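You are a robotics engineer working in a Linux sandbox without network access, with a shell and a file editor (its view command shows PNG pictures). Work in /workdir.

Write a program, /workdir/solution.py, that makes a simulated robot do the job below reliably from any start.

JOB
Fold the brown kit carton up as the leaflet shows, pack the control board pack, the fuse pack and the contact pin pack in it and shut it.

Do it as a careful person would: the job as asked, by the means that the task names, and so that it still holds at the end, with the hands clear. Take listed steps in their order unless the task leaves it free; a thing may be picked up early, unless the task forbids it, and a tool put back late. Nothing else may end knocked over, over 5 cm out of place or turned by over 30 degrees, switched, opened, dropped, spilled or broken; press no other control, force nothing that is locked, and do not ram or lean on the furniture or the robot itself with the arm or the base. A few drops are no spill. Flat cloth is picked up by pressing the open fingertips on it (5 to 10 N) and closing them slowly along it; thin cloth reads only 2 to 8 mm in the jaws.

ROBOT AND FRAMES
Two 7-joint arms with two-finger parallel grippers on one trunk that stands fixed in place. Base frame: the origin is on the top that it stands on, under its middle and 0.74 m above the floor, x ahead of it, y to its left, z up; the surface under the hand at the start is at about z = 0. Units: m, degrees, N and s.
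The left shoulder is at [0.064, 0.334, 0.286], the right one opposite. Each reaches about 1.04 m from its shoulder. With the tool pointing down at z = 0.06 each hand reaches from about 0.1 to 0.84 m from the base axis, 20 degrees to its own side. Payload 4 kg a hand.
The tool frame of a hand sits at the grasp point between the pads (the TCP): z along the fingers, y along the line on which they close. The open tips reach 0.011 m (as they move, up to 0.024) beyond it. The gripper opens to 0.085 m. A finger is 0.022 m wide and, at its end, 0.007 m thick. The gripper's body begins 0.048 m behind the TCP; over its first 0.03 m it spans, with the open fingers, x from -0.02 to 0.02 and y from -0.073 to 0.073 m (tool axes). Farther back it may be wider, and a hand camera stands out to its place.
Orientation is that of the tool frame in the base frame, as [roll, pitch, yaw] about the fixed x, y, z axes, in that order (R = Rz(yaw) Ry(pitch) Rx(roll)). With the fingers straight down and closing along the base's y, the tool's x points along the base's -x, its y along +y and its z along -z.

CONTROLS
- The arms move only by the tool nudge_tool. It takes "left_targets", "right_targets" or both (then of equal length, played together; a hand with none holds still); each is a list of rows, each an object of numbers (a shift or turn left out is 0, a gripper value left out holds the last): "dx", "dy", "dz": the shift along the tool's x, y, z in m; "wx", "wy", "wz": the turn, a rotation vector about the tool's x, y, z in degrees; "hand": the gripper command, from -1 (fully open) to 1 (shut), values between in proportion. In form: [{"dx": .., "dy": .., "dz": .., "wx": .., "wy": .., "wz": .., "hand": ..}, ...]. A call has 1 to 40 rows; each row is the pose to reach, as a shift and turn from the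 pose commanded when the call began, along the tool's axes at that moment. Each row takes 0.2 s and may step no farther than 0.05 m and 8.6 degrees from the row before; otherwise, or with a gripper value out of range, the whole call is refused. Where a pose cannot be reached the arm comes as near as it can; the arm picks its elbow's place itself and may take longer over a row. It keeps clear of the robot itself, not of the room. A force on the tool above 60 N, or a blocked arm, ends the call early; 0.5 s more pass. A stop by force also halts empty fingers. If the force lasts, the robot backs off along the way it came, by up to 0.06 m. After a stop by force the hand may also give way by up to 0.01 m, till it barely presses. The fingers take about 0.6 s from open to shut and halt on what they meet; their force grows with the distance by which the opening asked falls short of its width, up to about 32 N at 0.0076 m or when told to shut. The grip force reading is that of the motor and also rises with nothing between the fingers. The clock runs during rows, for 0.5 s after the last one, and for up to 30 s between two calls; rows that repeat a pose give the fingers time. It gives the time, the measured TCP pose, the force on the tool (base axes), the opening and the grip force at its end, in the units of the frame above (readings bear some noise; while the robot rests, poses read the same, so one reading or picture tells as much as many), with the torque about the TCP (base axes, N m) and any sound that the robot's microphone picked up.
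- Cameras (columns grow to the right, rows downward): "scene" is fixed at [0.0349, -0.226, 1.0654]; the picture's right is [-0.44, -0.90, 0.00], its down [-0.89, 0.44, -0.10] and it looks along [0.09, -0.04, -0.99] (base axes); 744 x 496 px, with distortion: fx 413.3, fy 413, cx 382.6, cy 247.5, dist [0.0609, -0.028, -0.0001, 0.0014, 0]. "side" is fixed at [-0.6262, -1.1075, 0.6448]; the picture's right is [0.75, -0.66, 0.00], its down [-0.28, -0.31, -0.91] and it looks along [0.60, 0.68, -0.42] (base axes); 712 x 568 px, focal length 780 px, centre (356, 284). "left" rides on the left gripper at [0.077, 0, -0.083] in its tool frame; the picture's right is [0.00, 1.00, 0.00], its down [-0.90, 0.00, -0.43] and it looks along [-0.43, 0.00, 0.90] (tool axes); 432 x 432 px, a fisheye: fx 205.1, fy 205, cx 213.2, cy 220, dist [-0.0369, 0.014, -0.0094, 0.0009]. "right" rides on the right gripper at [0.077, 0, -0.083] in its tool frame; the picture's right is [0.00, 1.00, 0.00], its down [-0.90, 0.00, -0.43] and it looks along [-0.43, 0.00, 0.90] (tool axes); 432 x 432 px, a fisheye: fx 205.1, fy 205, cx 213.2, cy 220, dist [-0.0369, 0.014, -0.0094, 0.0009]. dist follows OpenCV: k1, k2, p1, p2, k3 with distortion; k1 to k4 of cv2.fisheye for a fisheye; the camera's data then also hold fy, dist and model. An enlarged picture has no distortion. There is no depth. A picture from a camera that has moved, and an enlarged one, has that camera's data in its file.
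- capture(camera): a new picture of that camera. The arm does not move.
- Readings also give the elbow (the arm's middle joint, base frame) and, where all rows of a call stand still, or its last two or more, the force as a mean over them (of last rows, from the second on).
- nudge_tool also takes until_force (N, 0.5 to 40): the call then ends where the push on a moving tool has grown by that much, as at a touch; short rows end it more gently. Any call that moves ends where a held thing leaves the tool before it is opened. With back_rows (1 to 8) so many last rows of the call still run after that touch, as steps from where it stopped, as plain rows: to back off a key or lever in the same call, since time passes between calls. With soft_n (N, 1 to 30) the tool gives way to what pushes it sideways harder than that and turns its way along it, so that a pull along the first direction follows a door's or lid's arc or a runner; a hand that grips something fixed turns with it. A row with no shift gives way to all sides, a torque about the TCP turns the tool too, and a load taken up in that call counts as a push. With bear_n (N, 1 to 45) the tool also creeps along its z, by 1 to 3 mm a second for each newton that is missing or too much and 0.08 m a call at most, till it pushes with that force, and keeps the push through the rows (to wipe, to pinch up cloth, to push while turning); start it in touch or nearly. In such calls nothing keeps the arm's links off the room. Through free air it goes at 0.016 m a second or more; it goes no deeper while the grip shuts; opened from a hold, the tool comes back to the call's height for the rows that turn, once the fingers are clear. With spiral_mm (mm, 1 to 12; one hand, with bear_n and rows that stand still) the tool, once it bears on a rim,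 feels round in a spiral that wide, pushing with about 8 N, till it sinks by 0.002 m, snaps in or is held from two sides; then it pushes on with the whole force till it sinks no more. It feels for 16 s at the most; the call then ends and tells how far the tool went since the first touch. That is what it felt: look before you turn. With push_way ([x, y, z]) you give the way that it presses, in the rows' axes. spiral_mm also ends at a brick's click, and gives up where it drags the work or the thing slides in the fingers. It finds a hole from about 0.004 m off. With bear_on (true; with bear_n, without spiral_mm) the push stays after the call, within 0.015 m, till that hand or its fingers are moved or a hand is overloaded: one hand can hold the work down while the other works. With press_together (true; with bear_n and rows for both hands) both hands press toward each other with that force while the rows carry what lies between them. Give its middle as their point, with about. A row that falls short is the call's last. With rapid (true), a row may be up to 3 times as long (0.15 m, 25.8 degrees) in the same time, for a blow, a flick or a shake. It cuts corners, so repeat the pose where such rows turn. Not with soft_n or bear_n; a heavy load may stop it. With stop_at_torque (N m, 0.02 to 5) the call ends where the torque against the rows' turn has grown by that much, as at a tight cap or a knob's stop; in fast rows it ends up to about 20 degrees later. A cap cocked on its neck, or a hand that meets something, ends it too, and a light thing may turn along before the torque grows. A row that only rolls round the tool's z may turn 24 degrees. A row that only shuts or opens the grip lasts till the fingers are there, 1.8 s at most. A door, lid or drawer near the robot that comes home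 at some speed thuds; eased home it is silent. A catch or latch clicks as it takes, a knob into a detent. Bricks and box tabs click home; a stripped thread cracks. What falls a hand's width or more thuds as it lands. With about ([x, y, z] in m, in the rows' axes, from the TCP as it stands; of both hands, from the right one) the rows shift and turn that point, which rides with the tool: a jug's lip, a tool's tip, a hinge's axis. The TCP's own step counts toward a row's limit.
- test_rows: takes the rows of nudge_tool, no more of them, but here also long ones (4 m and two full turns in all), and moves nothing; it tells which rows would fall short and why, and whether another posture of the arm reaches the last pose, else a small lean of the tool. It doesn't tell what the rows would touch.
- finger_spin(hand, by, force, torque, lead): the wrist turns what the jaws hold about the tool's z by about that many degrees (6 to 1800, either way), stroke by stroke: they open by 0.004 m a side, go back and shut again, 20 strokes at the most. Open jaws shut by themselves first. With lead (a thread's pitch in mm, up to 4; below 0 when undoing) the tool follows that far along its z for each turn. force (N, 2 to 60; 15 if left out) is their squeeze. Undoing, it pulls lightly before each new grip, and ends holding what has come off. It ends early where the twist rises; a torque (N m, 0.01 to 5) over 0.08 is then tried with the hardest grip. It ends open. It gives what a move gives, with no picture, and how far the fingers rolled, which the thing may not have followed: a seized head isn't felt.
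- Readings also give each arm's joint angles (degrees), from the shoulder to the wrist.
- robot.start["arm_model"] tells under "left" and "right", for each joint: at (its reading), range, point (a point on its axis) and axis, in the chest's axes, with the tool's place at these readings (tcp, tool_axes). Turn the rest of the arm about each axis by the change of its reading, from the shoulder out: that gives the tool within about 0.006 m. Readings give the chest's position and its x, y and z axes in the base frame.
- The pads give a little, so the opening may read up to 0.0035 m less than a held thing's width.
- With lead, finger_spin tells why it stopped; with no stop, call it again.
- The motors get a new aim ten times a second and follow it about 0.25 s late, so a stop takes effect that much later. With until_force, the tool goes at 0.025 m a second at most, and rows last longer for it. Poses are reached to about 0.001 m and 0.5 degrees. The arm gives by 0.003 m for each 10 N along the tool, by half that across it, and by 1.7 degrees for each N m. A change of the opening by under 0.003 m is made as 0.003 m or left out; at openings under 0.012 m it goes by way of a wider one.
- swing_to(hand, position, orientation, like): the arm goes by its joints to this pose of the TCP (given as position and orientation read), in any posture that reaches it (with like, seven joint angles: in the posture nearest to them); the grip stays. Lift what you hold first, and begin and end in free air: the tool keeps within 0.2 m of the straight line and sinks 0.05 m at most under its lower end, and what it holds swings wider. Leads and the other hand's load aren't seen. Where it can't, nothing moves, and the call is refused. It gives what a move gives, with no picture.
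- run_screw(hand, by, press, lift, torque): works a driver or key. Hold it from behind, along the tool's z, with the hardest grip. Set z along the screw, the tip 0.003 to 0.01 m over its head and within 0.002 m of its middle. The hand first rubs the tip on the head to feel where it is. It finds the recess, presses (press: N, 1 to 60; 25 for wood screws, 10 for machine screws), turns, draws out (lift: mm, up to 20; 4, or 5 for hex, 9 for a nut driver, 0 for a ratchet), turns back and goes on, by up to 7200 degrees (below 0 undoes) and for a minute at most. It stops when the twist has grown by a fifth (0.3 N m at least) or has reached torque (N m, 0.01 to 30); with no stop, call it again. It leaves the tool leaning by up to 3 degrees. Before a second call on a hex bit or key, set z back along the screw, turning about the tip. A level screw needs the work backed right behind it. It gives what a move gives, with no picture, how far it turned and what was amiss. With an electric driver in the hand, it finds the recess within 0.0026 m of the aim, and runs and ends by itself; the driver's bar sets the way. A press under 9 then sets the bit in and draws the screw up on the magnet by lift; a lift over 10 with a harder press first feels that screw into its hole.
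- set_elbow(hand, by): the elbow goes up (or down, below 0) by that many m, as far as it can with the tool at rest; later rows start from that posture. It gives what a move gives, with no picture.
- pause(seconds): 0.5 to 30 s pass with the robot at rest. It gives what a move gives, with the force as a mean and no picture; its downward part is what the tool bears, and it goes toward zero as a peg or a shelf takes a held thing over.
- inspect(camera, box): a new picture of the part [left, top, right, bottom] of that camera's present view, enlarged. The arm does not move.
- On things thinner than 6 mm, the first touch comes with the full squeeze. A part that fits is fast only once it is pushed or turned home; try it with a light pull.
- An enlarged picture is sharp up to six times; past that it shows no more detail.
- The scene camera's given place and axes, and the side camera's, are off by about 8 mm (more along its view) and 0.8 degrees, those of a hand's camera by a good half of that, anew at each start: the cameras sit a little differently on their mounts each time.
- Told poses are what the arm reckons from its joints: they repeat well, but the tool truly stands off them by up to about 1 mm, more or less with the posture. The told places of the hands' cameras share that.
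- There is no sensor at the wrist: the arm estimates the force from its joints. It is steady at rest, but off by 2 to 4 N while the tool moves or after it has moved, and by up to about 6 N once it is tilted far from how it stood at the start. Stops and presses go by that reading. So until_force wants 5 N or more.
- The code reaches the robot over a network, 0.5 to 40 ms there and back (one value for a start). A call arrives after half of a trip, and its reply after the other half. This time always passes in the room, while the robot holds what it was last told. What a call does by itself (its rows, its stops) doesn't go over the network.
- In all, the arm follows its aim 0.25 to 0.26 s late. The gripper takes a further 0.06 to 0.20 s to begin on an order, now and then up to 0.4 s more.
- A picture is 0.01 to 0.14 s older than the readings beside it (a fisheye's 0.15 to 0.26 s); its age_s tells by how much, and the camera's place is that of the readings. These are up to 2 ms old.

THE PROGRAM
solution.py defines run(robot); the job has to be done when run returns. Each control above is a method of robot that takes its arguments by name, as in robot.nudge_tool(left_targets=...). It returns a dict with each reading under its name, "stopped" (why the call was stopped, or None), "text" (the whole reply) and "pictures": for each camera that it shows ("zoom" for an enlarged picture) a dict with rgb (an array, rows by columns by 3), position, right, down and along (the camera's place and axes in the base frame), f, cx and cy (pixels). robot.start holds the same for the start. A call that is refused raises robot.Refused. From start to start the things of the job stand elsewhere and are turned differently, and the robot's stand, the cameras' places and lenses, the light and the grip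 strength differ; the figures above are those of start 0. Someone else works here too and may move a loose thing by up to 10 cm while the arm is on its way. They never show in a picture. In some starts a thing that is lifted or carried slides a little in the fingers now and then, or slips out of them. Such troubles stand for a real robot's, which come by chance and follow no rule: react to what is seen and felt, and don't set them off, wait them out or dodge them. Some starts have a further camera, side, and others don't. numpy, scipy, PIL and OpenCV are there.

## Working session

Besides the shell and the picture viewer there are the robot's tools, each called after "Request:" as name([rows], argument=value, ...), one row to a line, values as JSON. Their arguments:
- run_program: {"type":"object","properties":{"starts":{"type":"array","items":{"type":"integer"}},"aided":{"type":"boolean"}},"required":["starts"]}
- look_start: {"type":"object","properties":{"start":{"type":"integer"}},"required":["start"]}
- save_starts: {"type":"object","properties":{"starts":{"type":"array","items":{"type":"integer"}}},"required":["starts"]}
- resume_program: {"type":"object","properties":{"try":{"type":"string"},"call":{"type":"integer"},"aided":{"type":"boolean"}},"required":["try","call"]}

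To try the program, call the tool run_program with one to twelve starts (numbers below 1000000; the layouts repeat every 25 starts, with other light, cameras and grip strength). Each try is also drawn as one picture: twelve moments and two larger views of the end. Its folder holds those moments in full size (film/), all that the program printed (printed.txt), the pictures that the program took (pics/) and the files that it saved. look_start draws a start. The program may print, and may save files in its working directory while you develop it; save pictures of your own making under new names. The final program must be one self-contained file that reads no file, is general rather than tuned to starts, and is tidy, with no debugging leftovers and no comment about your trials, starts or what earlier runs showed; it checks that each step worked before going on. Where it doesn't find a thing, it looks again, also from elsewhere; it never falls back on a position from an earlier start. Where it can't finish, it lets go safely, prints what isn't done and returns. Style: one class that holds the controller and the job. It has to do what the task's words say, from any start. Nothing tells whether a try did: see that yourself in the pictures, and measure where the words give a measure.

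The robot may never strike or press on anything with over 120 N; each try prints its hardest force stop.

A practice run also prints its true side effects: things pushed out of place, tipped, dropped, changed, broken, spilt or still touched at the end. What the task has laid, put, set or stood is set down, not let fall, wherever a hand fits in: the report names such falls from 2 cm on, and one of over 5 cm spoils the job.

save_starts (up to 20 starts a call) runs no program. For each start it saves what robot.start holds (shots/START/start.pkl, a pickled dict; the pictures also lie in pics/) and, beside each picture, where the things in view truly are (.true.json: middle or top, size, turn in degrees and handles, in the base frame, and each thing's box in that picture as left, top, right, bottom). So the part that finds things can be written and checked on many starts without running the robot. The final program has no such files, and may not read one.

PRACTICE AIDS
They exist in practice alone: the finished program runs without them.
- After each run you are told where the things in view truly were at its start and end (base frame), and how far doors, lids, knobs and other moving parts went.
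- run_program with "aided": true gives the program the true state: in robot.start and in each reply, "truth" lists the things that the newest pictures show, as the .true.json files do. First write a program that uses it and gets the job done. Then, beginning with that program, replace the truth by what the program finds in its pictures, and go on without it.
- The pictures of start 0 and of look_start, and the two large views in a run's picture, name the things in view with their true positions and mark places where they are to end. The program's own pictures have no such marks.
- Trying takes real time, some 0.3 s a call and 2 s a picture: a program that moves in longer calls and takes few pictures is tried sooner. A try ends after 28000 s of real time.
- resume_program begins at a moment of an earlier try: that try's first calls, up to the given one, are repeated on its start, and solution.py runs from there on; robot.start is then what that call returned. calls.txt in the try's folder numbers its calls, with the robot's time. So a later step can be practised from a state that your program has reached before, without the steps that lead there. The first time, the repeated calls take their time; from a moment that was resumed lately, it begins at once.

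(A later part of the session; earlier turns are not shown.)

```bash
cd /workdir/dev; sed -n 381,739p p3_job.py
```

```text
    def tuck_strokes(self, u, pinning):
        """The pinning hand leaves the rim, folds the flap in with the edge of its fingertips, goes down with it
        and draws back. It goes a little farther than the flap, since both hands give."""
        lean = np.degrees(np.arctan2(pinning[:, 2] @ self.lengthwise, -pinning[2, 2]))
        axes = turn(np.cross(UP, self.lengthwise), lean - 13) @ pinning

        def on_flap(lid, flap, reach, farther):
            pose = self.carton @ panel_pose("flap", {"back": 90, "lid": lid, "flap": flap})
            return self.corner_at(apply(pose, PANELS["flap"].crease + (u, reach, -CARD / 2)) + farther * self.lengthwise, axes)

        arc = [on_flap(*place) for place in np.linspace((64, self.angles["flap"] - 8, 0.033, 0), (64, 102, 0.025, 0.005), 10)]
        down = [on_flap(lid, 102, reach, 0.005) for lid, reach in ((68, 0.024), (73, 0.023), (78, 0.021))]
        return [([self.corner_at(self.at(u, -0.082, 0.058), pinning), self.corner_at(self.at(u, -0.108, 0.075), pinning),
                  self.corner_at(self.at(u, -0.102, 0.118), axes), moved(arc[0], -0.008 * axes[:, 2])], 0.015), (arc, 0.004), (down, 0.004),
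                ([moved(down[-1], -0.02 * self.lengthwise + 0.004 * UP), moved(down[-1], -0.05 * self.lengthwise + 0.05 * UP)], 0.01)]

    def shut(self, _, move):
        hand, (approach, over, cage, lower, press, away) = move.hand, move.tag
        other, (u, _, _) = self.pinning
        self.perform(hand, [approach, over, cage])
        self.pinning, self.planned, drift = None, self.carton.copy(), self.planned
        reach, fold, follow, back = self.tuck_strokes(u, self.aim[other].pose[:3, :3])
        self.perform(other, [reach, fold])
        self.planned = drift
        self.play({hand: [self.corrected(step) for step in lower.steps], other: follow[0]}, 0.004)
        self.play({other: back[0]}, 0.01)
        if self.lag(hand)[2] > 0.003:
            raise Stuck("the flap does not go in behind the front wall")
        self.perform(hand, [press, away])

    # ------------------------------------------------------------------ making room

    def drag_moves(self, goal):
        """The open fingertips bear on a flat panel and take the carton along to the goal.

        They can turn it only while it slides, so on a short way they rub it to and fro.
        """
        rubs = int((0.012 * abs(turn_between(self.carton, goal)) - np.linalg.norm((goal - self.carton)[:2, 3])) / 0.036 + 0.8)
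        poses = poses_between(self.carton, goal, max(5, 2 * rubs + 1))
        if rubs > 0:
            poses = [shifted(pose, *(0.018 * np.sin(k * np.pi / 2) * pose[:2, 1]), 0) for k, pose in enumerate(poses)]
        spots = [(0, 0.03, self.across, 0.1), (0, -0.03, self.across, 0.2)]
        if self.angles["back"] < 5:
            spots += [(0, 0.1, self.across, 0), (0, 0.2, self.lengthwise, 0.3)]
            spots += [(u, 0.02, self.lengthwise, 0.3) for u in (-0.04, 0.04)]
            spots += [(0, v, self.across, 0.3) for v in (0.17, 0.22) if self.angles["near wing"] < 5]
        moves = []
        for (u, v, way, cost), sign, lean in product(spots, (1, -1), (0, -14, 14, -28, 28)):
            axes = tool_axes(sign * way, lean * np.cross(way, UP))
            down = np.linalg.inv(self.carton) @ tip_at(self.at(u, v, CARD + FINGER_WIDTH / 2 * abs(axes[2, 0])), axes, WIDE).pose
            path = [Step(pose @ down, WIDE) for pose in poses]
            if self.inland[cells([apply(step.pose, (0, y, 0)) for step in path for y in (-0.046, 0.046)])].min() > 0.005:
                moves += [Move(hand, [moved(path[0], 0.08 * UP), *path, moved(path[-1], 0.08 * UP)], cost + (lean / 25) ** 2, goal) for hand in HANDS]
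        return moves

    def drag(self, goal):
        """One pull toward the goal, or as much of the way as a hand can follow. The card lags behind the fingers."""
        self.unpin()
        self.planned, parts = self.carton, [toward(self.carton, goal, share) for share in (1.15, 0.75, 0.4)]
        self.update_obstacles(without=(*PANELS, *self.packed))
        plan = next((plans[0] for part in parts if (plans := self.plans(self.drag_moves(part), slack=0.005))), None)
        self.update_obstacles()
        if not plan:
            raise Stuck("no hand can draw the carton to where there is room")
        self.make_way(plan)
        self.take_up(plan)
        self.track()
        if apart(self.carton, self.planned) > 0.012:
            return
        hand, (_, *path, above) = plan.move.hand, plan.move.steps
        self.play({hand: [moved(path[0], 0.008 * UP)]}, 0.025)
        sink = 0.003
        for _ in range(3):
            self.play({hand: [moved(path[0], -sink * UP)]}, 0.004)
            missing = 0.003 - self.lag(hand)[2]
            if abs(missing) < 0.0008:
                break
            sink += missing
        self.play({hand: [moved(step, -sink * UP) for step in path]}, 0.008)
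        self.play({hand: [above]}, 0.02)
        self.carton = toward(self.carton, plan.move.tag, 0.8)
        self.track()

    def stations(self):
        """The poses to which the carton can be slid without touching a thing that has to stay, and how unhandy each is."""
        side, shape = np.sign(self.lengthwise[1]), self.carton_points(np.eye(4))[::2]
        things = np.concatenate([self.leaflet[self.leaflet[:, 2] < 0.05], self.clutter, [(9, 9, 9)]])
        things, mounts = cKDTree(things[:, :2]), self.mounts[self.mounts[:, 2] < 0.03]

        def room(pose):
            return things.query(apply(pose, shape)[:, :2], distance_upper_bound=0.03)[0].min()

        def cost(pose):
            into_mounts = (mounts[:, 3] - np.linalg.norm(apply(pose, shape)[:, None, :2] - mounts[:, :2], axis=-1)).max()
            return (30 * abs(pose[0, 3] - 0.24) + 8 * abs(side * pose[1, 3] + 0.075) + 4 * abs(pose[1, 0])
                    + 20 * max(0.0, into_mounts) + 5 * apart(pose, self.carton) - 0.5 * (pose is self.carton))

        grid = [frame(turn(UP, yaw) @ np.diag([1, side, 1]), (x, side * y, CARD / 2))
                for x, y, yaw in product(np.arange(0.09, 0.29, 0.015), np.arange(-0.195, 0.17, 0.04), (0, -12, 12))]
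        least = min(0.007, room(self.carton) - 0.002)
        poses = [self.carton] + [pose for pose in grid if self.inland[cells(pose[:3, 3])] > 0.055 and room(pose) > 0.012
                                 and all(room(between) > least for between in poses_between(self.carton, pose, 6)[1:-1])]
        return poses, np.array([cost(pose) for pose in poses])

    def station_for(self, fold):
        """The handiest pose in which the arms can make the fold, once the packs are out of the way."""
        here, pinning, best = self.carton, self.pinning, (np.inf, None)
        poses, costs = self.stations()
        places, self.pinning = np.array(poses)[:, :2, 3], None
        for tried in range(min(50, len(poses))):
            k = costs.argmin()
            self.carton, costs[k] = poses[k], np.inf
            costs += 1.5 * np.exp(-(((places - places[k]) / (0.02, 0.06)) ** 2).sum(1))
            best = min(best, (self.pair(fold.works(fold.name), tuple(self.packs))[0], self.carton), key=lambda pair: pair[0])
            if best[0] < FAIR + tried / 6:
                break
        self.carton, self.pinning = here, pinning
        self.update_obstacles()
        if best[1] is None:
            raise Stuck("there is no place where both hands reach the carton")
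        return best[1]

    def slide_to(self, goal):
        """Sets the packs that are in the way aside, and slides the carton to the goal."""
        for _ in range(5):
            swept = np.concatenate([self.carton_points(pose) for pose in poses_between(self.carton, goal, 8)])
            for name in list(self.packs):
                if cKDTree(swept[:, :2]).query(self.pack_points(name)[:, :2])[0].min() < 0.05:
                    self.set_aside(name, swept)
            if apart(self.carton, goal) < 0.008:
                return
            self.drag(goal)

    def make_room(self, fold):
        """Brings the carton to where the arms can make the fold, unless it lies there. Gives the two arms' plans."""
        cost, plan, pin = self.pair(fold.works(fold.name))
        for limit in (FAIR + 1, FAIR + 8, np.inf):
            if cost < limit:
                break
            self.slide_to(self.station_for(fold))
            cost, plan, pin = self.pair(fold.works(fold.name))
        if plan is None:
            raise Stuck("the two hands cannot both reach the carton")
        return plan, pin

    # ------------------------------------------------------------------ the packs

    def grasp_moves(self, name, poses, grips, spare):
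        """A hand comes down round a pack that lies at one of the poses (pose, cost).

        A grip is (hand, the pack's axis to close along, its sign, lean).
        """
        moves = []
        for (pose, cost), grip in product(poses, grips):
            hand, axis, sign, lean = grip
            closing = sign * pose[:3, axis]
            axes = tool_axes(closing, lean * np.cross(closing, UP))
            width = PACKS[name].size[axis]
            tip = pose[:3, 3] + (0.004 + FINGER_WIDTH / 2 * abs(axes[2, 0])) * UP + 0.004 * axes[:, 2] * (1, 1, 0)
            down = Step(tip_at(tip, axes, width).pose, min(WIDE, width + spare))
            moves.append(Move(hand, [moved(down, 0.1 * UP), moved(down, 0.05 * UP), down], cost + (lean / 25) ** 2, (grip, pose)))
        return moves

    def take_moves(self, name, grips):
        inside = np.linalg.norm((self.packs[name] - self.carton)[:2, 3]) < 0.09
        return self.grasp_moves(name, [(self.packs[name], 0)], grips, 0.01 if inside else 0.022)

    def put_plans(self, name, poses, grips):
        poses = [(shifted(pose, 0, 0, half), cost) for pose, cost in poses for half in (0, 180)]
        return self.plans(self.grasp_moves(name, poses, grips, 0.007), slack=0.012)

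    def carry_plans(self, name, poses, axes):
        """The best way for one hand to take a pack up and to set it down at one of the poses; None if there is none."""
        self.update_obstacles(without=(name,))
        takes = self.plans(self.take_moves(name, product(HANDS, axes, (1, -1), (0, -16, 16, -32, 32, -44, 44))), slack=0.008)
        takes = {plan.move.tag[0]: plan for plan in takes[::-1]}
        pairs = [(takes[put.move.tag[0]], put) for put in self.put_plans(name, poses, list(takes))]
        self.update_obstacles()
        return min(pairs, default=None, key=lambda pair: pair[0].cost + pair[1].cost + 0.1 * abs(pair[0].joints[0, 6] - pair[1].joints[0, 6]))

    def pick(self, name, take):
        """Takes a pack up. Tells whether it lay where it had been seen and is in the fingers."""
        grip, seen = take.move.tag
        hand, width = grip[0], PACKS[name].size[grip[1]]
        self.unpin()
        self.make_way(take)
        self.take_up(take)
        if not self.find_pack(name, self.look(hand)) or apart(self.packs[name], seen, 0.05) > 0.012:
            return False
        above, _, down = self.take_moves(name, [grip])[0].steps
        self.play({hand: [above, moved(down, 0.028 * UP)]}, 0.03)
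        if self.play({hand: [down]}, 0.008, until_force=12):
            self.grip(hand, width - 0.009)
            if abs(self.measured(hand).width - width + 0.001) < 0.004:
                self.carrying = hand
                del self.packs[name]
                self.update_obstacles()
            else:
                self.grip(hand, down.width)
        self.play({hand: [Step(above.pose, self.aim[hand].width)]}, 0.02)
        return self.holds()

    def holds(self):
        """Tells whether a pack is still in the fingers."""
        if self.carrying and self.measured(self.carrying).width < self.aim[self.carrying].width + 0.003:
            self.carrying = None
        return bool(self.carrying)

    def hover(self, put):
        """Carries the pack to above its place. Tells whether it is still held."""
        self.make_way(put)
        self.take_up(put._replace(move=put.move._replace(steps=[self.aim[put.move.hand]])))
        return self.holds()

    def set_down(self, hand, down, leeway=0.06):
        """Lowers the pack till it stands and lets it go, unless it meets something more than `leeway` too early."""
        shut = self.aim[hand].width
        self.play({hand: [Step(moved(down, 0.06 * UP).pose, shut)]}, 0.02)
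        self.play({hand: [Step(moved(down, -0.002 * UP).pose, shut)]}, 0.005, until_force=10)
        if (self.measured(hand).pose - down.pose)[2, 3] < leeway:
            self.carrying = None
            self.grip(hand, down.width)
        self.rise(hand, 0.11)

    def set_aside(self, name, swept):
        """Carries a pack to a bare place near by, outside the area in which the carton is moved and worked on."""
        axes = [axis for axis in (0, 1) if PACKS[name].size[axis] < WIDE - 0.015]
        for _ in range(4):
            across, along = MAP[..., 0], MAP[..., 1] * np.sign(self.lengthwise[1])
            unused = ~((across > 0.03) & (across < 0.43) & (along > -0.38) & (along < 0.32))
            unused[cells(np.concatenate([swept, *(self.pack_points(other) for other in self.packs if other != name)]))] = False
            room = np.minimum(np.minimum(self.open, self.inland) + 0.015, distance_in(unused))[::6, ::6]
            spots = MAP[::6, ::6][room > 0.065]
            to_arm = np.min([np.linalg.norm(spots[:, :2] - arm["points"][0, :2], axis=1) for arm in self.arms.values()], axis=0)
            costs = (2 * np.linalg.norm(spots - self.packs[name][:3, 3], axis=1) + 40 * np.clip(0.09 - room[room > 0.065], 0, None)
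                     + 30 * np.clip(0.26 - to_arm, 0, None) + 20 * np.clip(np.abs(spots[:, 0] - 0.22) - 0.13, 0, None)
                     + 20 * np.clip(0.4 - np.abs(spots[:, 1]), 0, None))
            batches = np.array_split(np.argsort(costs), 1 + len(costs) // 12)
            plans = next(filter(None, (self.carry_plans(name, [(on_table(*spots[k, :2], yaw), costs[k]) for k in batch for yaw in (0, 90)], axes)
                                       for batch in batches)), None)
            if not plans:
                raise Stuck(f"no hand can set the {name} aside")
            take, put = plans
            if self.pick(name, take) and self.hover(put):
                self.set_down(put.move.hand, put.move.steps[-1])
                self.packs[name] = put.move.tag[1]
                if self.find_pack(name, self.look(put.move.hand)):
                    return self.update_obstacles()
            self.seek_pack(name)
        raise Stuck(f"the {name} cannot be set aside")

    def place_of(self, name):
        pack = PACKS[name]
        length = self.across if pack.across else self.lengthwise
        return frame(np.column_stack([length, np.cross(UP, length), UP]), self.at(*pack.place, CARD))

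    def carry_in(self, name):
        """Carries a pack to its place in the carton. Tells whether it was set down and is seen there."""
        plans = self.carry_plans(name, [(self.place_of(name), 0)], [0 if PACKS[name].across else 1])
        if not plans:
            self.set_aside(name, self.carton_points())
            return False
        (take, put), hand, self.planned = plans, plans[0].move.hand, self.carton
        if not self.pick(name, take):
            return False
        while put and self.hover(put):
            self.track()
            if apart(self.carton, self.planned) < 0.015:
                self.set_down(hand, self.corrected(put.move.steps[-1]), 0.014)
                if not self.holds():
                    self.packs[name] = self.place_of(name)
                    return self.find_pack(name, self.look(hand))
                break
            put, self.planned = next(iter(self.put_plans(name, [(self.place_of(name), 0)], [take.move.tag[0]])), None), self.carton
        if self.holds() and self.hover(take):
            self.set_down(hand, take.move.steps[-1])
        return False

    def pack(self, name):
        if name not in self.packs:
            self.seek_pack(name)
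        for allowed in (0.004, 0.005, 0.006, 0.007, 0.008, 0.008):
            if not self.carry_in(name):
                self.seek_pack(name)
            elif apart(self.packs[name], self.place_of(name), 0.03) < allowed:
                self.packed[name] = np.linalg.inv(self.carton) @ self.packs.pop(name)
                return self.update_obstacles()
        raise Stuck(f"the {name} does not get to its place")

    # ------------------------------------------------------------------ the job

    def folds(self):
        """The folds in their order; the last one shuts the carton."""
        def plain(_, move):
            self.perform(move.hand, move.tag)

        sides = [Fold(f"{end} side", self.side_works, self.lift, {f"{end} side": 89, f"{end} front ear": -32, f"{end} back ear": -32}, 78)
                 for end in ("far", "near")]
        ears = [Fold(f"{end} {which} ear", self.ear_works, plain, {f"{end} {which} ear": 85}, 55)
                for end, which in product(("far", "near"), ("front", "back"))]
        return [*sides, *ears,
                Fold("inner", self.bend_works, self.lift, {"inner": 42, "rim": 6}, 24),
                Fold("inner", self.pinch_works, plain, {"inner": 63, "rim": 4}, 45),
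                Fold("front", self.front_works, self.lift, {"front": 45}, 25),
                Fold("rim", self.roll_works, self.roll, {"front": 90, "rim": 85, "inner": 95, "far side": 89, "near side": 89,
                                                         "far front ear": 90, "near front ear": 90}, 0),
                Fold("flap", self.flap_works, self.lift, {"flap": 50}, 30),
                *(Fold(f"{end} wing", self.wing_works, self.lift, {f"{end} wing": 88}, 76) for end in ("near", "far")),
                Fold("back", self.lid_works, plain, {"back": 37, "lid": -4}, 25),
                Fold("lid", self.shut_works, self.shut, {"lid": 91, "back": 88, "flap": 91}, 80)]

    def make(self, fold):
        """Makes a fold and looks at it; makes it again if it has not taken, or if the carton slid away under the hand."""
        trouble, may_slide = "the carton does not stay in its place", fold.name in (*FRONT, *LID[:2])
        for _ in range(6):
            plan, pin = self.make_room(fold)
            before, finished = self.angles, False
            try:
                if not self.stage(plan, pin):
                    self.unpin()
                    continue
                staged = self.carton
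                fold.play(fold.name, plan.move)
                self.angles, finished, trouble = {**self.angles, **fold.after}, True, f"the {fold.name} does not stay folded"
            except Stuck as reason:
                trouble = str(reason)
                self.hands_off()
            self.track(folded=[name for name, angle in fold.after.items() if name in (fold.name, "lid") or abs(angle - before[name]) > 12])
            if finished and self.angles[fold.name] >= fold.least:
                if may_slide or apart(self.carton, staged) < 0.008:
                    return
                may_slide = True
                self.unpin()
        raise Stuck(trouble)

    def hands_off(self):
        """Sets down what is carried, and takes both hands up off the work."""
        if self.holds():
            now = self.measured(self.carrying)
            self.set_down(self.carrying, moved(Step(now.pose, now.width + 0.012), (0.004 - tip_of(now)[2]) * UP), np.inf)
        for hand in sorted(HANDS, key=lambda hand: bool(self.pinning) and hand == self.pinning[0]):
            self.rise(hand, 0.12)
        self.pinning = None

    def run(self):
        *folds, shutting = self.folds()
        steps = [("finding the carton", self.survey), ("laying the blank out", lambda: self.slide_to(self.station_for(folds[0])))]
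        steps += [(f"folding the {fold.name}", partial(self.make, fold)) for fold in folds]
        steps += [("making room to shut the carton", partial(self.make_room, shutting))]
        steps += [(f"packing the {name}", partial(self.pack, name)) for name in PACKS]
        steps += [("shutting the carton", partial(self.make, shutting))]
        try:
            while steps:
                steps[0][1]()
                steps.pop(0)
        except (Stuck, self.robot.Refused) as reason:
            print(f"Stopped, since {reason}. Not done: {', '.join(name for name, _ in steps)}.")
        self.hands_off()
```

```bash
cd /workdir/dev; cat p2_vision.py
```

```text
    # ------------------------------------------------------------------ pictures

    def view_of(self, camera, picture):
        """Sorts a picture's pixels by colour, once the camera's cast, which the table shows, is taken out."""
        red, green, blue = cv2.split(cv2.GaussianBlur(picture["rgb"].astype(np.float32), (0, 0), 0.6) + 4)
        reddish, bluish = np.log(red / green), np.log(blue / green)
        table = (reddish < -0.17) & (np.abs(bluish) < 0.2) & (green > 45)
        if table.sum() > 3000:
            self.casts[camera] = (np.median(reddish[table]) + 0.38, np.median(bluish[table]) - 0.02, np.median(green[table]))
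        to_red, to_blue, light = self.casts.get(camera, (0.0, 0.0, 115.0))
        reddish, bluish = reddish - to_red, bluish - to_blue
        kinds = np.select(
            [green < 0.22 * light, (reddish > 0.14) & (bluish > -0.06), (reddish < -0.25) & (bluish < -0.17),
             (reddish < -0.12) & (bluish > 0.19), reddish < np.where(green > 0.4 * light, -0.2, -0.3), ((reddish > 0.06) | (red > 245)) & (bluish < -0.19),
             (np.abs(reddish) < 0.12) & (np.abs(bluish) < 0.16) & (green > 1.1 * light)],
            [UNKNOWN, PINK, GREEN, BLUE, TABLE, BROWN, WHITE], UNKNOWN).astype(np.uint8)
        pose = frame(np.column_stack([picture[axis] for axis in ("right", "down", "along")]), picture["position"])
        lens = {key: picture[key] for key in ("f", "fy", "cx", "cy", "dist", "model") if key in picture}
        view = View(camera, pose, lens, picture["rgb"].astype(np.float32), kinds)
        balls = np.concatenate([self.mounts, *(np.column_stack([self.balls_now(hand), RADII]) for hand in HANDS)])
        offsets, robot = balls[:, :3] - pose[:3, 3], np.zeros_like(kinds)
        for pixel, depth, radius in zip(self.pixels(view, balls[:, :3]), offsets @ pose[:3, 2], balls[:, 3]):
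            if depth > 0.12:
                cv2.circle(robot, np.clip(pixel, -2000, 2000).astype(int), int(lens["f"] * (radius + 0.02) / depth), 1, -1)
        kinds[(kinds == WHITE) & (robot > 0)] = BY_ARM
        return view

    def look(self, *cameras):
        return [self.view_of(camera, self.robot.capture(camera=camera)["pictures"][camera]) for camera in cameras]

    def pixels(self, view, points, error=None):
        """Where points show in a view, given how far its camera sits off its told pose."""
        error = self.camera_errors[view.camera] if error is None else error
        axes = view.pose[:3, :3] @ Rotation.from_rotvec(error[3:]).as_matrix()
        local = (points - apply(view.pose, error[:3])) @ axes
        lens, k = view.lens, view.lens.get("dist", (0,) * 5)
        if lens.get("model") == "fisheye":
            radius = np.hypot(local[..., :1], local[..., 1:2]) + 1e-9
            angle = np.arctan2(radius, local[..., 2:])
            flat = local[..., :2] / radius * angle * np.polyval([*k[::-1], 1], np.minimum(angle, 1.15) ** 2)
        else:
            flat = local[..., :2] / np.maximum(local[..., 2:], 0.01)
            square = np.minimum((flat ** 2).sum(-1, keepdims=True), 1.5)
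            skew = np.array([k[3], k[2]])
            flat = flat * (np.polyval([k[4], k[1], k[0], 1], square) + 2 * (flat @ skew)[..., None]) + square * skew
        return flat * (lens["f"], lens.get("fy", lens["f"])) + (lens["cx"], lens["cy"])

    def kinds_at(self, view, points):
        return sample(view.kinds, self.pixels(view, points))

    def search(self, views, probes, seeds, yaws, pitch):
        """Places a thing on the table. A probe is some of its points and what each kind of pixel counts there.

        Starts at the seeds, `pitch` apart, with all the yaws. Gives the best pose and its score per point and view.
        """
        points = np.concatenate([probe for probe, _ in probes])
        gains = np.array([[gain.get(kind, 0) for kind in KINDS] for probe, gain in probes for _ in probe], np.float32)
        tries = np.array([(x, y, yaw) for (x, y) in seeds[:, :2] for yaw in yaws])
        steps = np.array(list(product((0, -1, 1), repeat=3))) * (pitch, pitch, yaws[1] - yaws[0])
        for finer in range(6):
            stride = 1 + int(len(tries) * len(points) // 600000)
            some, angles = np.arange(0, len(points), stride), np.radians(tries[:, 2:])
            x, y, z = points[some].T
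            placed = np.stack(np.broadcast_arrays(tries[:, :1] + np.cos(angles) * x - np.sin(angles) * y,
                                                  tries[:, 1:2] + np.sin(angles) * x + np.cos(angles) * y, z), -1)
            scores = np.mean([gains[some, self.kinds_at(view, placed)].mean(1) for view in views], axis=0)
            best = tries[np.argsort(-scores)[:6 if finer else 20]]
            tries = (best[:, None] + steps / 2 ** (finer + 1)).reshape(-1, 3)
        return on_table(*best[0]), scores.max()

    def seeds(self, views, kind, height, pitch, least=0.02):
        """Places on the table, `pitch` apart, round which at least this share of a view is of the kind."""
        stride = int(round(pitch / CELL))
        seen = np.max([self.kinds_at(view, MAP + height * UP) == kind for view in views], axis=0)
        share = cv2.blur(seen.astype(np.float32), (4 * stride + 1,) * 2)
        return MAP[::stride, ::stride][share[::stride, ::stride] > least]

    # ------------------------------------------------------------------ finding things

    def find_carton(self, views):
        """Looks for the carton, as it is folded now, all over the table. Tells whether it is in view."""
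        upright, angles = frame(self.carton[:3, :3], CARD / 2 * UP), self.angles
        probes = [(self.carton_points(upright)[::3], {BROWN: 1, TABLE: -1.5})]
        seeds, found = self.seeds(views, BROWN, 0.02, 0.02, 0.15), [(15, self.carton)]
        for first in range(0, 360, 60) if len(seeds) else ():
            self.carton = self.search(views, probes, seeds, np.arange(first, first + 60, 10), 0.02)[0] @ upright
            agreeing = self.fit(views, (0.02, 0.01, 0.005), {})
            self.angles = angles
            found.append((agreeing / (1 + 10 * self.mismatch(views)), self.carton))
        best = max(found, key=lambda pair: pair[0])
        self.carton = best[1]
        return best is not found[0]

    def find_pack(self, name, views):
        """Looks for a white label in a border of the pack's colour. Tells whether it is in view."""
        kind, (length, width, height) = PACKS[name][:2]
        ground = {TABLE: -1, BROWN: -1}
        probes = [(border(rectangle(length - 0.004, width - 0.004, height), 0.003), {kind: 1.5, **ground}),
                  (border(rectangle(0.74 * length, 0.72 * width, height), 0.003), {WHITE: 1, BY_ARM: 1, kind: 0.3, **ground}),
                  (border(rectangle(length + 0.005, width + 0.005, height), 0.004), {TABLE: 0.5, BROWN: 0.5, WHITE: -0.5})]
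        best = (None, 0.45)
        for view in views:
            seeds = self.seeds([view], kind, height, 0.01, 0.04)
            if len(seeds):
                found = self.search([view], probes, seeds, np.arange(0, 180, 20), 0.01)
                best = max(best, found, key=lambda pair: pair[1])
        if best[0] is None:
            return False
        reversed_ = abs(turn_between(self.packs.get(name, best[0]), best[0])) > 90
        self.packs[name] = shifted(best[0], 0, 0, 180 * reversed_)
        return True

    def seek_pack(self, name):
        """Looks for a pack from above, then with the arms out of the way, then from near by all over the table."""
        found = self.find_pack(name, self.look("scene"))
        if not found:
            self.clear_view()
            found = self.find_pack(name, self.look(*self.camera_errors))
        for y, x in product((0, 0.3, -0.3, 0.55, -0.55), (0.25, 0.0)):
            found = found or self.find_pack(name, self.look_from(HANDS, np.array([x, y, 0]), range(0, 360, 45), 0.25))
        if not found:
            raise Stuck(f"the {name} is not to be seen")
        self.update_obstacles()

    def find_leaflet(self, views):
        """The leaflet is white with brown drawings. It stands beyond the carton or behind it, and faces it."""
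        views = [view._replace(kinds=view.kinds * ~cv2.dilate(self.cover(view, self.carton, self.angles)[0], None, iterations=4).astype(bool))
                 for view in views]
        middle = LEAFLET.mean(0) * (1, 1, 0)
        face, foot = LEAFLET - middle, np.linspace((-0.015, -0.22, 0), (-0.015, 0.22, 0), 16) - middle
        probes = [(fill(face, 0.05), {WHITE: 0.6, BROWN: 2, TABLE: -2}), (border(face * 0.98, 0.04), {WHITE: 1, BROWN: -1, TABLE: -2}),
                  (np.concatenate([foot, *(np.linspace(*face[side] * (1, 1.07, 1), 8) for side in ([0, 3], [1, 2]))]), {TABLE: 2, WHITE: -1})]
        seeds = self.seeds(views, BROWN, 0.13, 0.03, 0.01)
        beyond = seeds[:, 0] > self.carton[0, 3]
        found = [self.search(views, probes, some, np.arange(-40, 41, 10) + facing, 0.03)
                 for some, facing in ((seeds[beyond], 0), (seeds[~beyond], 180)) if len(some)]
        if found:
            self.leaflet = apply(max(found, key=lambda pair: pair[1])[0], fill(face, 0.015))

    def map_table(self, views):
        """Marks where the table is bare. The rest of it is taken to bear something low, unless the carton or a pack lies there."""
        for view in views:
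            near = np.linalg.norm(MAP[..., :2] - view.pose[:2, 3], axis=-1) < 2.2 * view.pose[2, 3]
            self.bare |= (distance_in(distance_in(near & (self.kinds_at(view, MAP) == TABLE)) < 0.012) < 0.012)
        top = np.zeros(MAP.shape[:2], np.uint8)
        corners = cv2.boxPoints(cv2.minAreaRect(np.argwhere(self.bare)[:, ::-1].astype(np.float32)))
        self.inland = distance_in(cv2.fillConvexPoly(top, np.round(corners).astype(np.int32), 1))
        away = np.ones(MAP.shape[:2], bool)
        away[cells(np.concatenate([self.carton_points(), *(self.pack_points(name) for name in self.packs)]))] = False
        self.bare |= (distance_in(away) < 0.025) & (self.inland > 0)
        taken = distance_in(distance_in(~self.bare & (self.inland > 0.01)) < 0.012) < 0.012
        self.open = distance_in(~taken)
        self.clutter = MAP[::2, ::2][(taken & (MAP[..., 0] > 0.14))[::2, ::2]] + 0.02 * UP

    # ------------------------------------------------------------------ following the carton

    def cover(self, view, pose, angles):
        """The pixels that the carton covers in a view; and there the outlines of each panel's two faces."""
        faces = np.array([-UP, UP])[:, None] * CARD / 2
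        points = np.concatenate([apply(pose @ panel_pose(name, angles), outline + faces) for name, outline in OUTLINES.items()], axis=1)
        outlines = np.split(self.pixels(view, points), np.cumsum([len(outline) for outline in OUTLINES.values()])[:-1], axis=1)
        covered = np.zeros(view.kinds.shape, np.uint8)
        for face in (face for both in outlines for face in both):
            cv2.fillPoly(covered, [np.round(16 * np.clip(face, -2000, 2000)).astype(np.int32)], 1, shift=4)
        return covered, outlines

    def mismatch(self, views, angles=None):
        """Table seen where the carton should be and card that sticks out beyond it, as a share of the card seen on it."""
        right = wrong = 0.0
        for view in views:
            covered = self.cover(view, self.carton, angles or self.angles)[0]
            count, patches = cv2.connectedComponents((view.kinds == BROWN).astype(np.uint8))
            on_carton = np.bincount(patches[covered > 0], minlength=count)
            on_carton[0] = 0
            beside = cv2.dilate(covered, None, iterations=25) > cv2.dilate(covered, None, iterations=2)
            table = cv2.erode(covered & (view.kinds == TABLE), None)
            weight = 1 / (covered.sum() + 3000)
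            right += weight * on_carton.sum()
            wrong += weight * (table.sum() + (on_carton[patches[beside]] > 20).sum())
        return (wrong + 0.001) / (right + 0.001)

    def edges(self, view, pose, angles, reach):
        """Pairs points of the carton's silhouette with the nearest change from card to background within `reach` m.

        For each: its panel's number, its place in the blank, the way outward in the picture and the pixel of the change.
        """
        covered, outlines = self.cover(view, pose, angles)
        runs = np.concatenate([np.roll(both[0], -1, axis=0) - np.roll(both[0], 1, axis=0) for both in outlines])
        straight = np.concatenate([np.linalg.norm(np.diff(unit(np.diff([np.roll(outline, k, axis=0) for k in (-1, 0, 1)], axis=0)), axis=0)[0],
                                                  axis=1) < 0.05 for outline in OUTLINES.values()])
        usable = np.tile(straight & (np.linalg.norm(runs, axis=1) > 1.5), 2)
        normal = unit(np.concatenate([runs, -runs])[usable, ::-1] * (1, -1))
        panel = np.tile(np.repeat(np.arange(len(outlines)), [both.shape[1] for both in outlines]), 2)[usable]
        place = np.tile(np.concatenate(list(OUTLINES.values())), (2, 1))[usable]
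        lower, upper = np.tile(np.concatenate(outlines, axis=1), (1, 2, 1))[:, usable]
        face = np.sign(((upper - lower) * normal).sum(1))[:, None]
        pixel, place = np.where(face > 0, upper, lower), place + face * CARD / 2 * UP
        outer = ~sample(covered, pixel[:, None] + np.array([1.6, 3, 5])[:, None] * normal[:, None]).any(1)
        if not outer.any():
            return panel[:0], place[:0], normal[:0], pixel[:0]
        panel, place, normal, pixel = panel[outer], place[outer], normal[outer], pixel[outer]
        along = np.arange(-36, 36.1, 0.5)
        kinds = sample(view.kinds, pixel[:, None] + along[:, None] * normal[:, None])
        card, ground = kinds == BROWN, (kinds == TABLE) | (kinds == WHITE)
        scale = view.lens["f"] / np.linalg.norm(apply(pose, place * (1, 0.5, 1)) - view.pose[:3, 3], axis=1)
        good = (card & np.roll(card, 4, axis=1) & ~np.roll(card, -1, axis=1) & np.roll(ground, -6, axis=1) & np.roll(ground, -9, axis=1)
                & (np.abs(along) < np.clip(reach * scale + 1, 2, 29)[:, None]))
        found = good.any(1)
        panel, place, normal = panel[found], place[found], normal[found]
        pixel = pixel[found] + (along[np.where(good[found], np.abs(along), np.inf).argmin(1), None] + 0.5) * normal
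        for _ in range(2 * found.any()):
            colours = sample(view.colours, pixel[:, None] + np.linspace(-3, 3, 13)[:, None] * normal[:, None])
            inside, outside = unit(colours[:, :2].mean(1) + 1), colours[:, -2:].mean(1)
            apart_from_card = outside - inside * (outside * inside).sum(1, keepdims=True)
            share = np.einsum("nkc,nc->nk", colours[:, 2:-2], apart_from_card) / ((apart_from_card ** 2).sum(1, keepdims=True) + 1)
            pixel = pixel + 4.5 * np.clip(0.5 - share.mean(1, keepdims=True), -0.4, 0.4) * normal
        return panel, place, normal, pixel

    def fit(self, views, reaches, doubts, calibrate=False):
        """Adjusts the carton's pose and angles, and if asked the cameras' errors, to the edges in these views.

        `doubts` tells by how many degrees an angle may be off. Gives how many edge points agree.
        """
        cameras = list(self.camera_errors) if calibrate else []
        spread = np.r_[0.02, 0.02, 6, [doubts.get(name, 2.5 if abs(self.angles.get(name, 0)) > 5 else 0.5) for name in PANELS],
                       [0.005, 0.005, 0.007, 0.011, 0.011, 0.011] * len(cameras)]

        def unpack(values):
            values = values * spread
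            angles = {name: self.angles.get(name, 0) + change for name, change in zip(PANELS, values[3:])}
            errors = {camera: self.camera_errors[camera] + change for camera, change in zip(cameras, values[3 + len(PANELS):].reshape(-1, 6))}
            return shifted(self.carton, *values[:3]), angles, errors

        def misses(values):
            pose, angles, errors = unpack(values)
            poses = np.array([pose @ panel_pose(name, angles) for name in PANELS])
            return np.concatenate([((self.pixels(view, np.einsum("nij,nj->ni", poses[panel, :3, :3], place) + poses[panel, :3, 3],
                                                 errors.get(view.camera)) - pixel) * normal).sum(1)
                                   for view, (panel, place, normal, pixel) in zip(views, pairs)])

        values, told = np.zeros(len(spread)), dict(self.camera_errors)
        for reach in reaches:
            pose, angles, errors = unpack(values)
            self.camera_errors = {**told, **errors}
            pairs = [self.edges(view, pose, angles, reach) for view in views]
            self.camera_errors = told
            miss = misses(values)
            effect = np.column_stack([(misses(values + 0.01 * step) - miss) / 0.01 for step in np.eye(len(values))])
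            change = np.zeros(len(values))
            for _ in range(8):
                weight = 0.25 / (1 + ((miss + effect @ change) / max(0.7, 200 * reach)) ** 2)
                change = -np.linalg.solve(effect.T @ (weight[:, None] * effect) + np.eye(len(values)), effect.T @ (weight * miss) + values)
            values = values + change
        agreeing = int((np.abs(misses(values)) < 1.5).sum())
        self.carton, self.angles, errors = unpack(values)
        self.camera_errors = {**told, **errors}
        return agreeing

    def follow(self, views, folded):
        """Brings the carton's pose up to date, with the creases that were just folded. Tells whether the views bear it out."""
        pose, angles = self.carton, self.angles
        for _ in range(4):
            last = self.carton
            self.fit(views, (0.02, 0.012), {})
            self.angles = angles
            if apart(self.carton, last) < 0.003:
                break
        for name in folded:
            def doubt(angle):
                return self.mismatch(views, {**angles, name: angle}) + abs(angle - angles[name]) / 9000

            self.angles = {**self.angles, name: min([angles[name], *range(-32, max(0, int(angles[name])) + 5, 6)], key=doubt)}
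        agreeing = self.fit(views, (0.012, 0.006, 0.003, 0.002), dict.fromkeys(folded, 7))
        if agreeing > 25 and self.mismatch(views) < 0.04:
            return True
        self.carton, self.angles = pose, angles
        return False

    def track(self, cameras=HANDS, folded=()):
        """Looks where the carton is now; if these cameras do not show that, with more and from farther away."""
        views = self.look(*cameras)
        if not self.follow(views, folded):
            views += self.look(*(camera for camera in self.camera_errors if camera not in cameras))
            if not self.follow(views, folded) and not (self.find_carton(views) and self.follow(views, folded)):
                self.clear_view()
                views = self.look(*self.camera_errors)
                if not self.find_carton(views):
                    raise Stuck("the carton is not to be seen")
                if not self.follow(views, folded) and not self.follow(views, [name for name in PANELS if self.angles.get(name, 0) > 5]):
                    raise Stuck("the carton does not look as it should")
        self.update_obstacles()

    # ------------------------------------------------------------------ the first look

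    def clear_view(self):
        """Takes both arms out to their sides."""
        self.unpin()
        for hand in HANDS:
            self.park(hand, np.tile([0.3, 0.0, 0.5], (1, len(RADII), 1)))

    def look_from(self, hands, target, yaws, height):
        """Takes a hand's camera to where it looks at the target, and gives what it sees."""
        moves = []
        for hand, yaw, lean, x, y in product(hands, yaws, (0, 18, -18), (-0.06, 0, 0.06, 0.14), (-0.1, 0, 0.1)):
            closing = turn(UP, yaw)[:, 1]
            step = Step(frame(tool_axes(closing, lean * np.cross(closing, UP)), (target[0] + x, target[1] + y, height)), self.aim[hand].width)
            eye, way = apply(step.pose, (0.077, 0, -0.083)), step.pose[:3, :3] @ (-0.2, 0, 1)
            moves.append(Move(hand, [step], (np.linalg.norm(eye - way * eye[2] / way[2] - target) / 0.1) ** 2, None))
        for plan in self.plans(moves, slack=-0.015)[:2]:
            self.make_way(plan)
            if self.travel(plan.move.hand, plan.joints[0]):
                return self.look(plan.move.hand)
        return []

    def take_stock(self, views):
        self.find_leaflet(views)
        for name in PACKS:
            self.find_pack(name, views)
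        self.map_table(views)
        self.update_obstacles()

    def calibrate(self):
        """The flat blank, seen from all round, tells how each camera sits. Gives the views; none if the blank was moved."""
        scene = self.look("scene")
        if not self.find_carton(scene):
            return []
        by_scene, close = self.carton, []
        for hand in HANDS:
            for yaw, height in ((0, 0.13), (90, 0.2), (180, 0.13), (270, 0.2)):
                close += self.look_from([hand], self.at(0, 0.04), (yaw, yaw - 25, yaw + 25), height)
        self.clear_view()
        scene += self.look("scene")
        self.fit(scene[1:], (0.02, 0.008, 0.004), {})
        if np.abs(self.carton - by_scene)[:3, 3].max() > 0.004 or self.mismatch(scene) > 0.15 or not self.find_carton(close):
            return []
        self.camera_errors["scene"] = self.camera_errors["scene"] + np.r_[(self.carton - by_scene)[:3, 3] @ scene[0].pose[:3, :3], 0, 0, 0]
        self.fit(scene + close, (0.015, 0.008, 0.004, 0.003, 0.002), {}, calibrate=True)
        self.angles = dict.fromkeys(PANELS, 0.0)
        return scene + close if self.mismatch(close) < 0.04 else []

    def survey(self):
        views = [self.view_of("scene", self.robot.start["pictures"]["scene"])]
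        if self.find_carton(views):
            self.find_leaflet(views)
            self.update_obstacles()
        self.play({hand: [moved(self.aim[hand], 0.05 * UP)] for hand in HANDS})
        self.clear_view()
        views += self.look("scene")
        if self.find_carton(views[1:]):
            self.find_leaflet(views)
            self.update_obstacles()
        for _ in range(3):
            more = self.calibrate()
            if more:
                if self.across[0] < 0:
                    self.carton = self.carton @ np.diag([-1, 1, 1, 1])
                return self.take_stock(views + more)
        raise Stuck("the flat carton is not to be seen")
```

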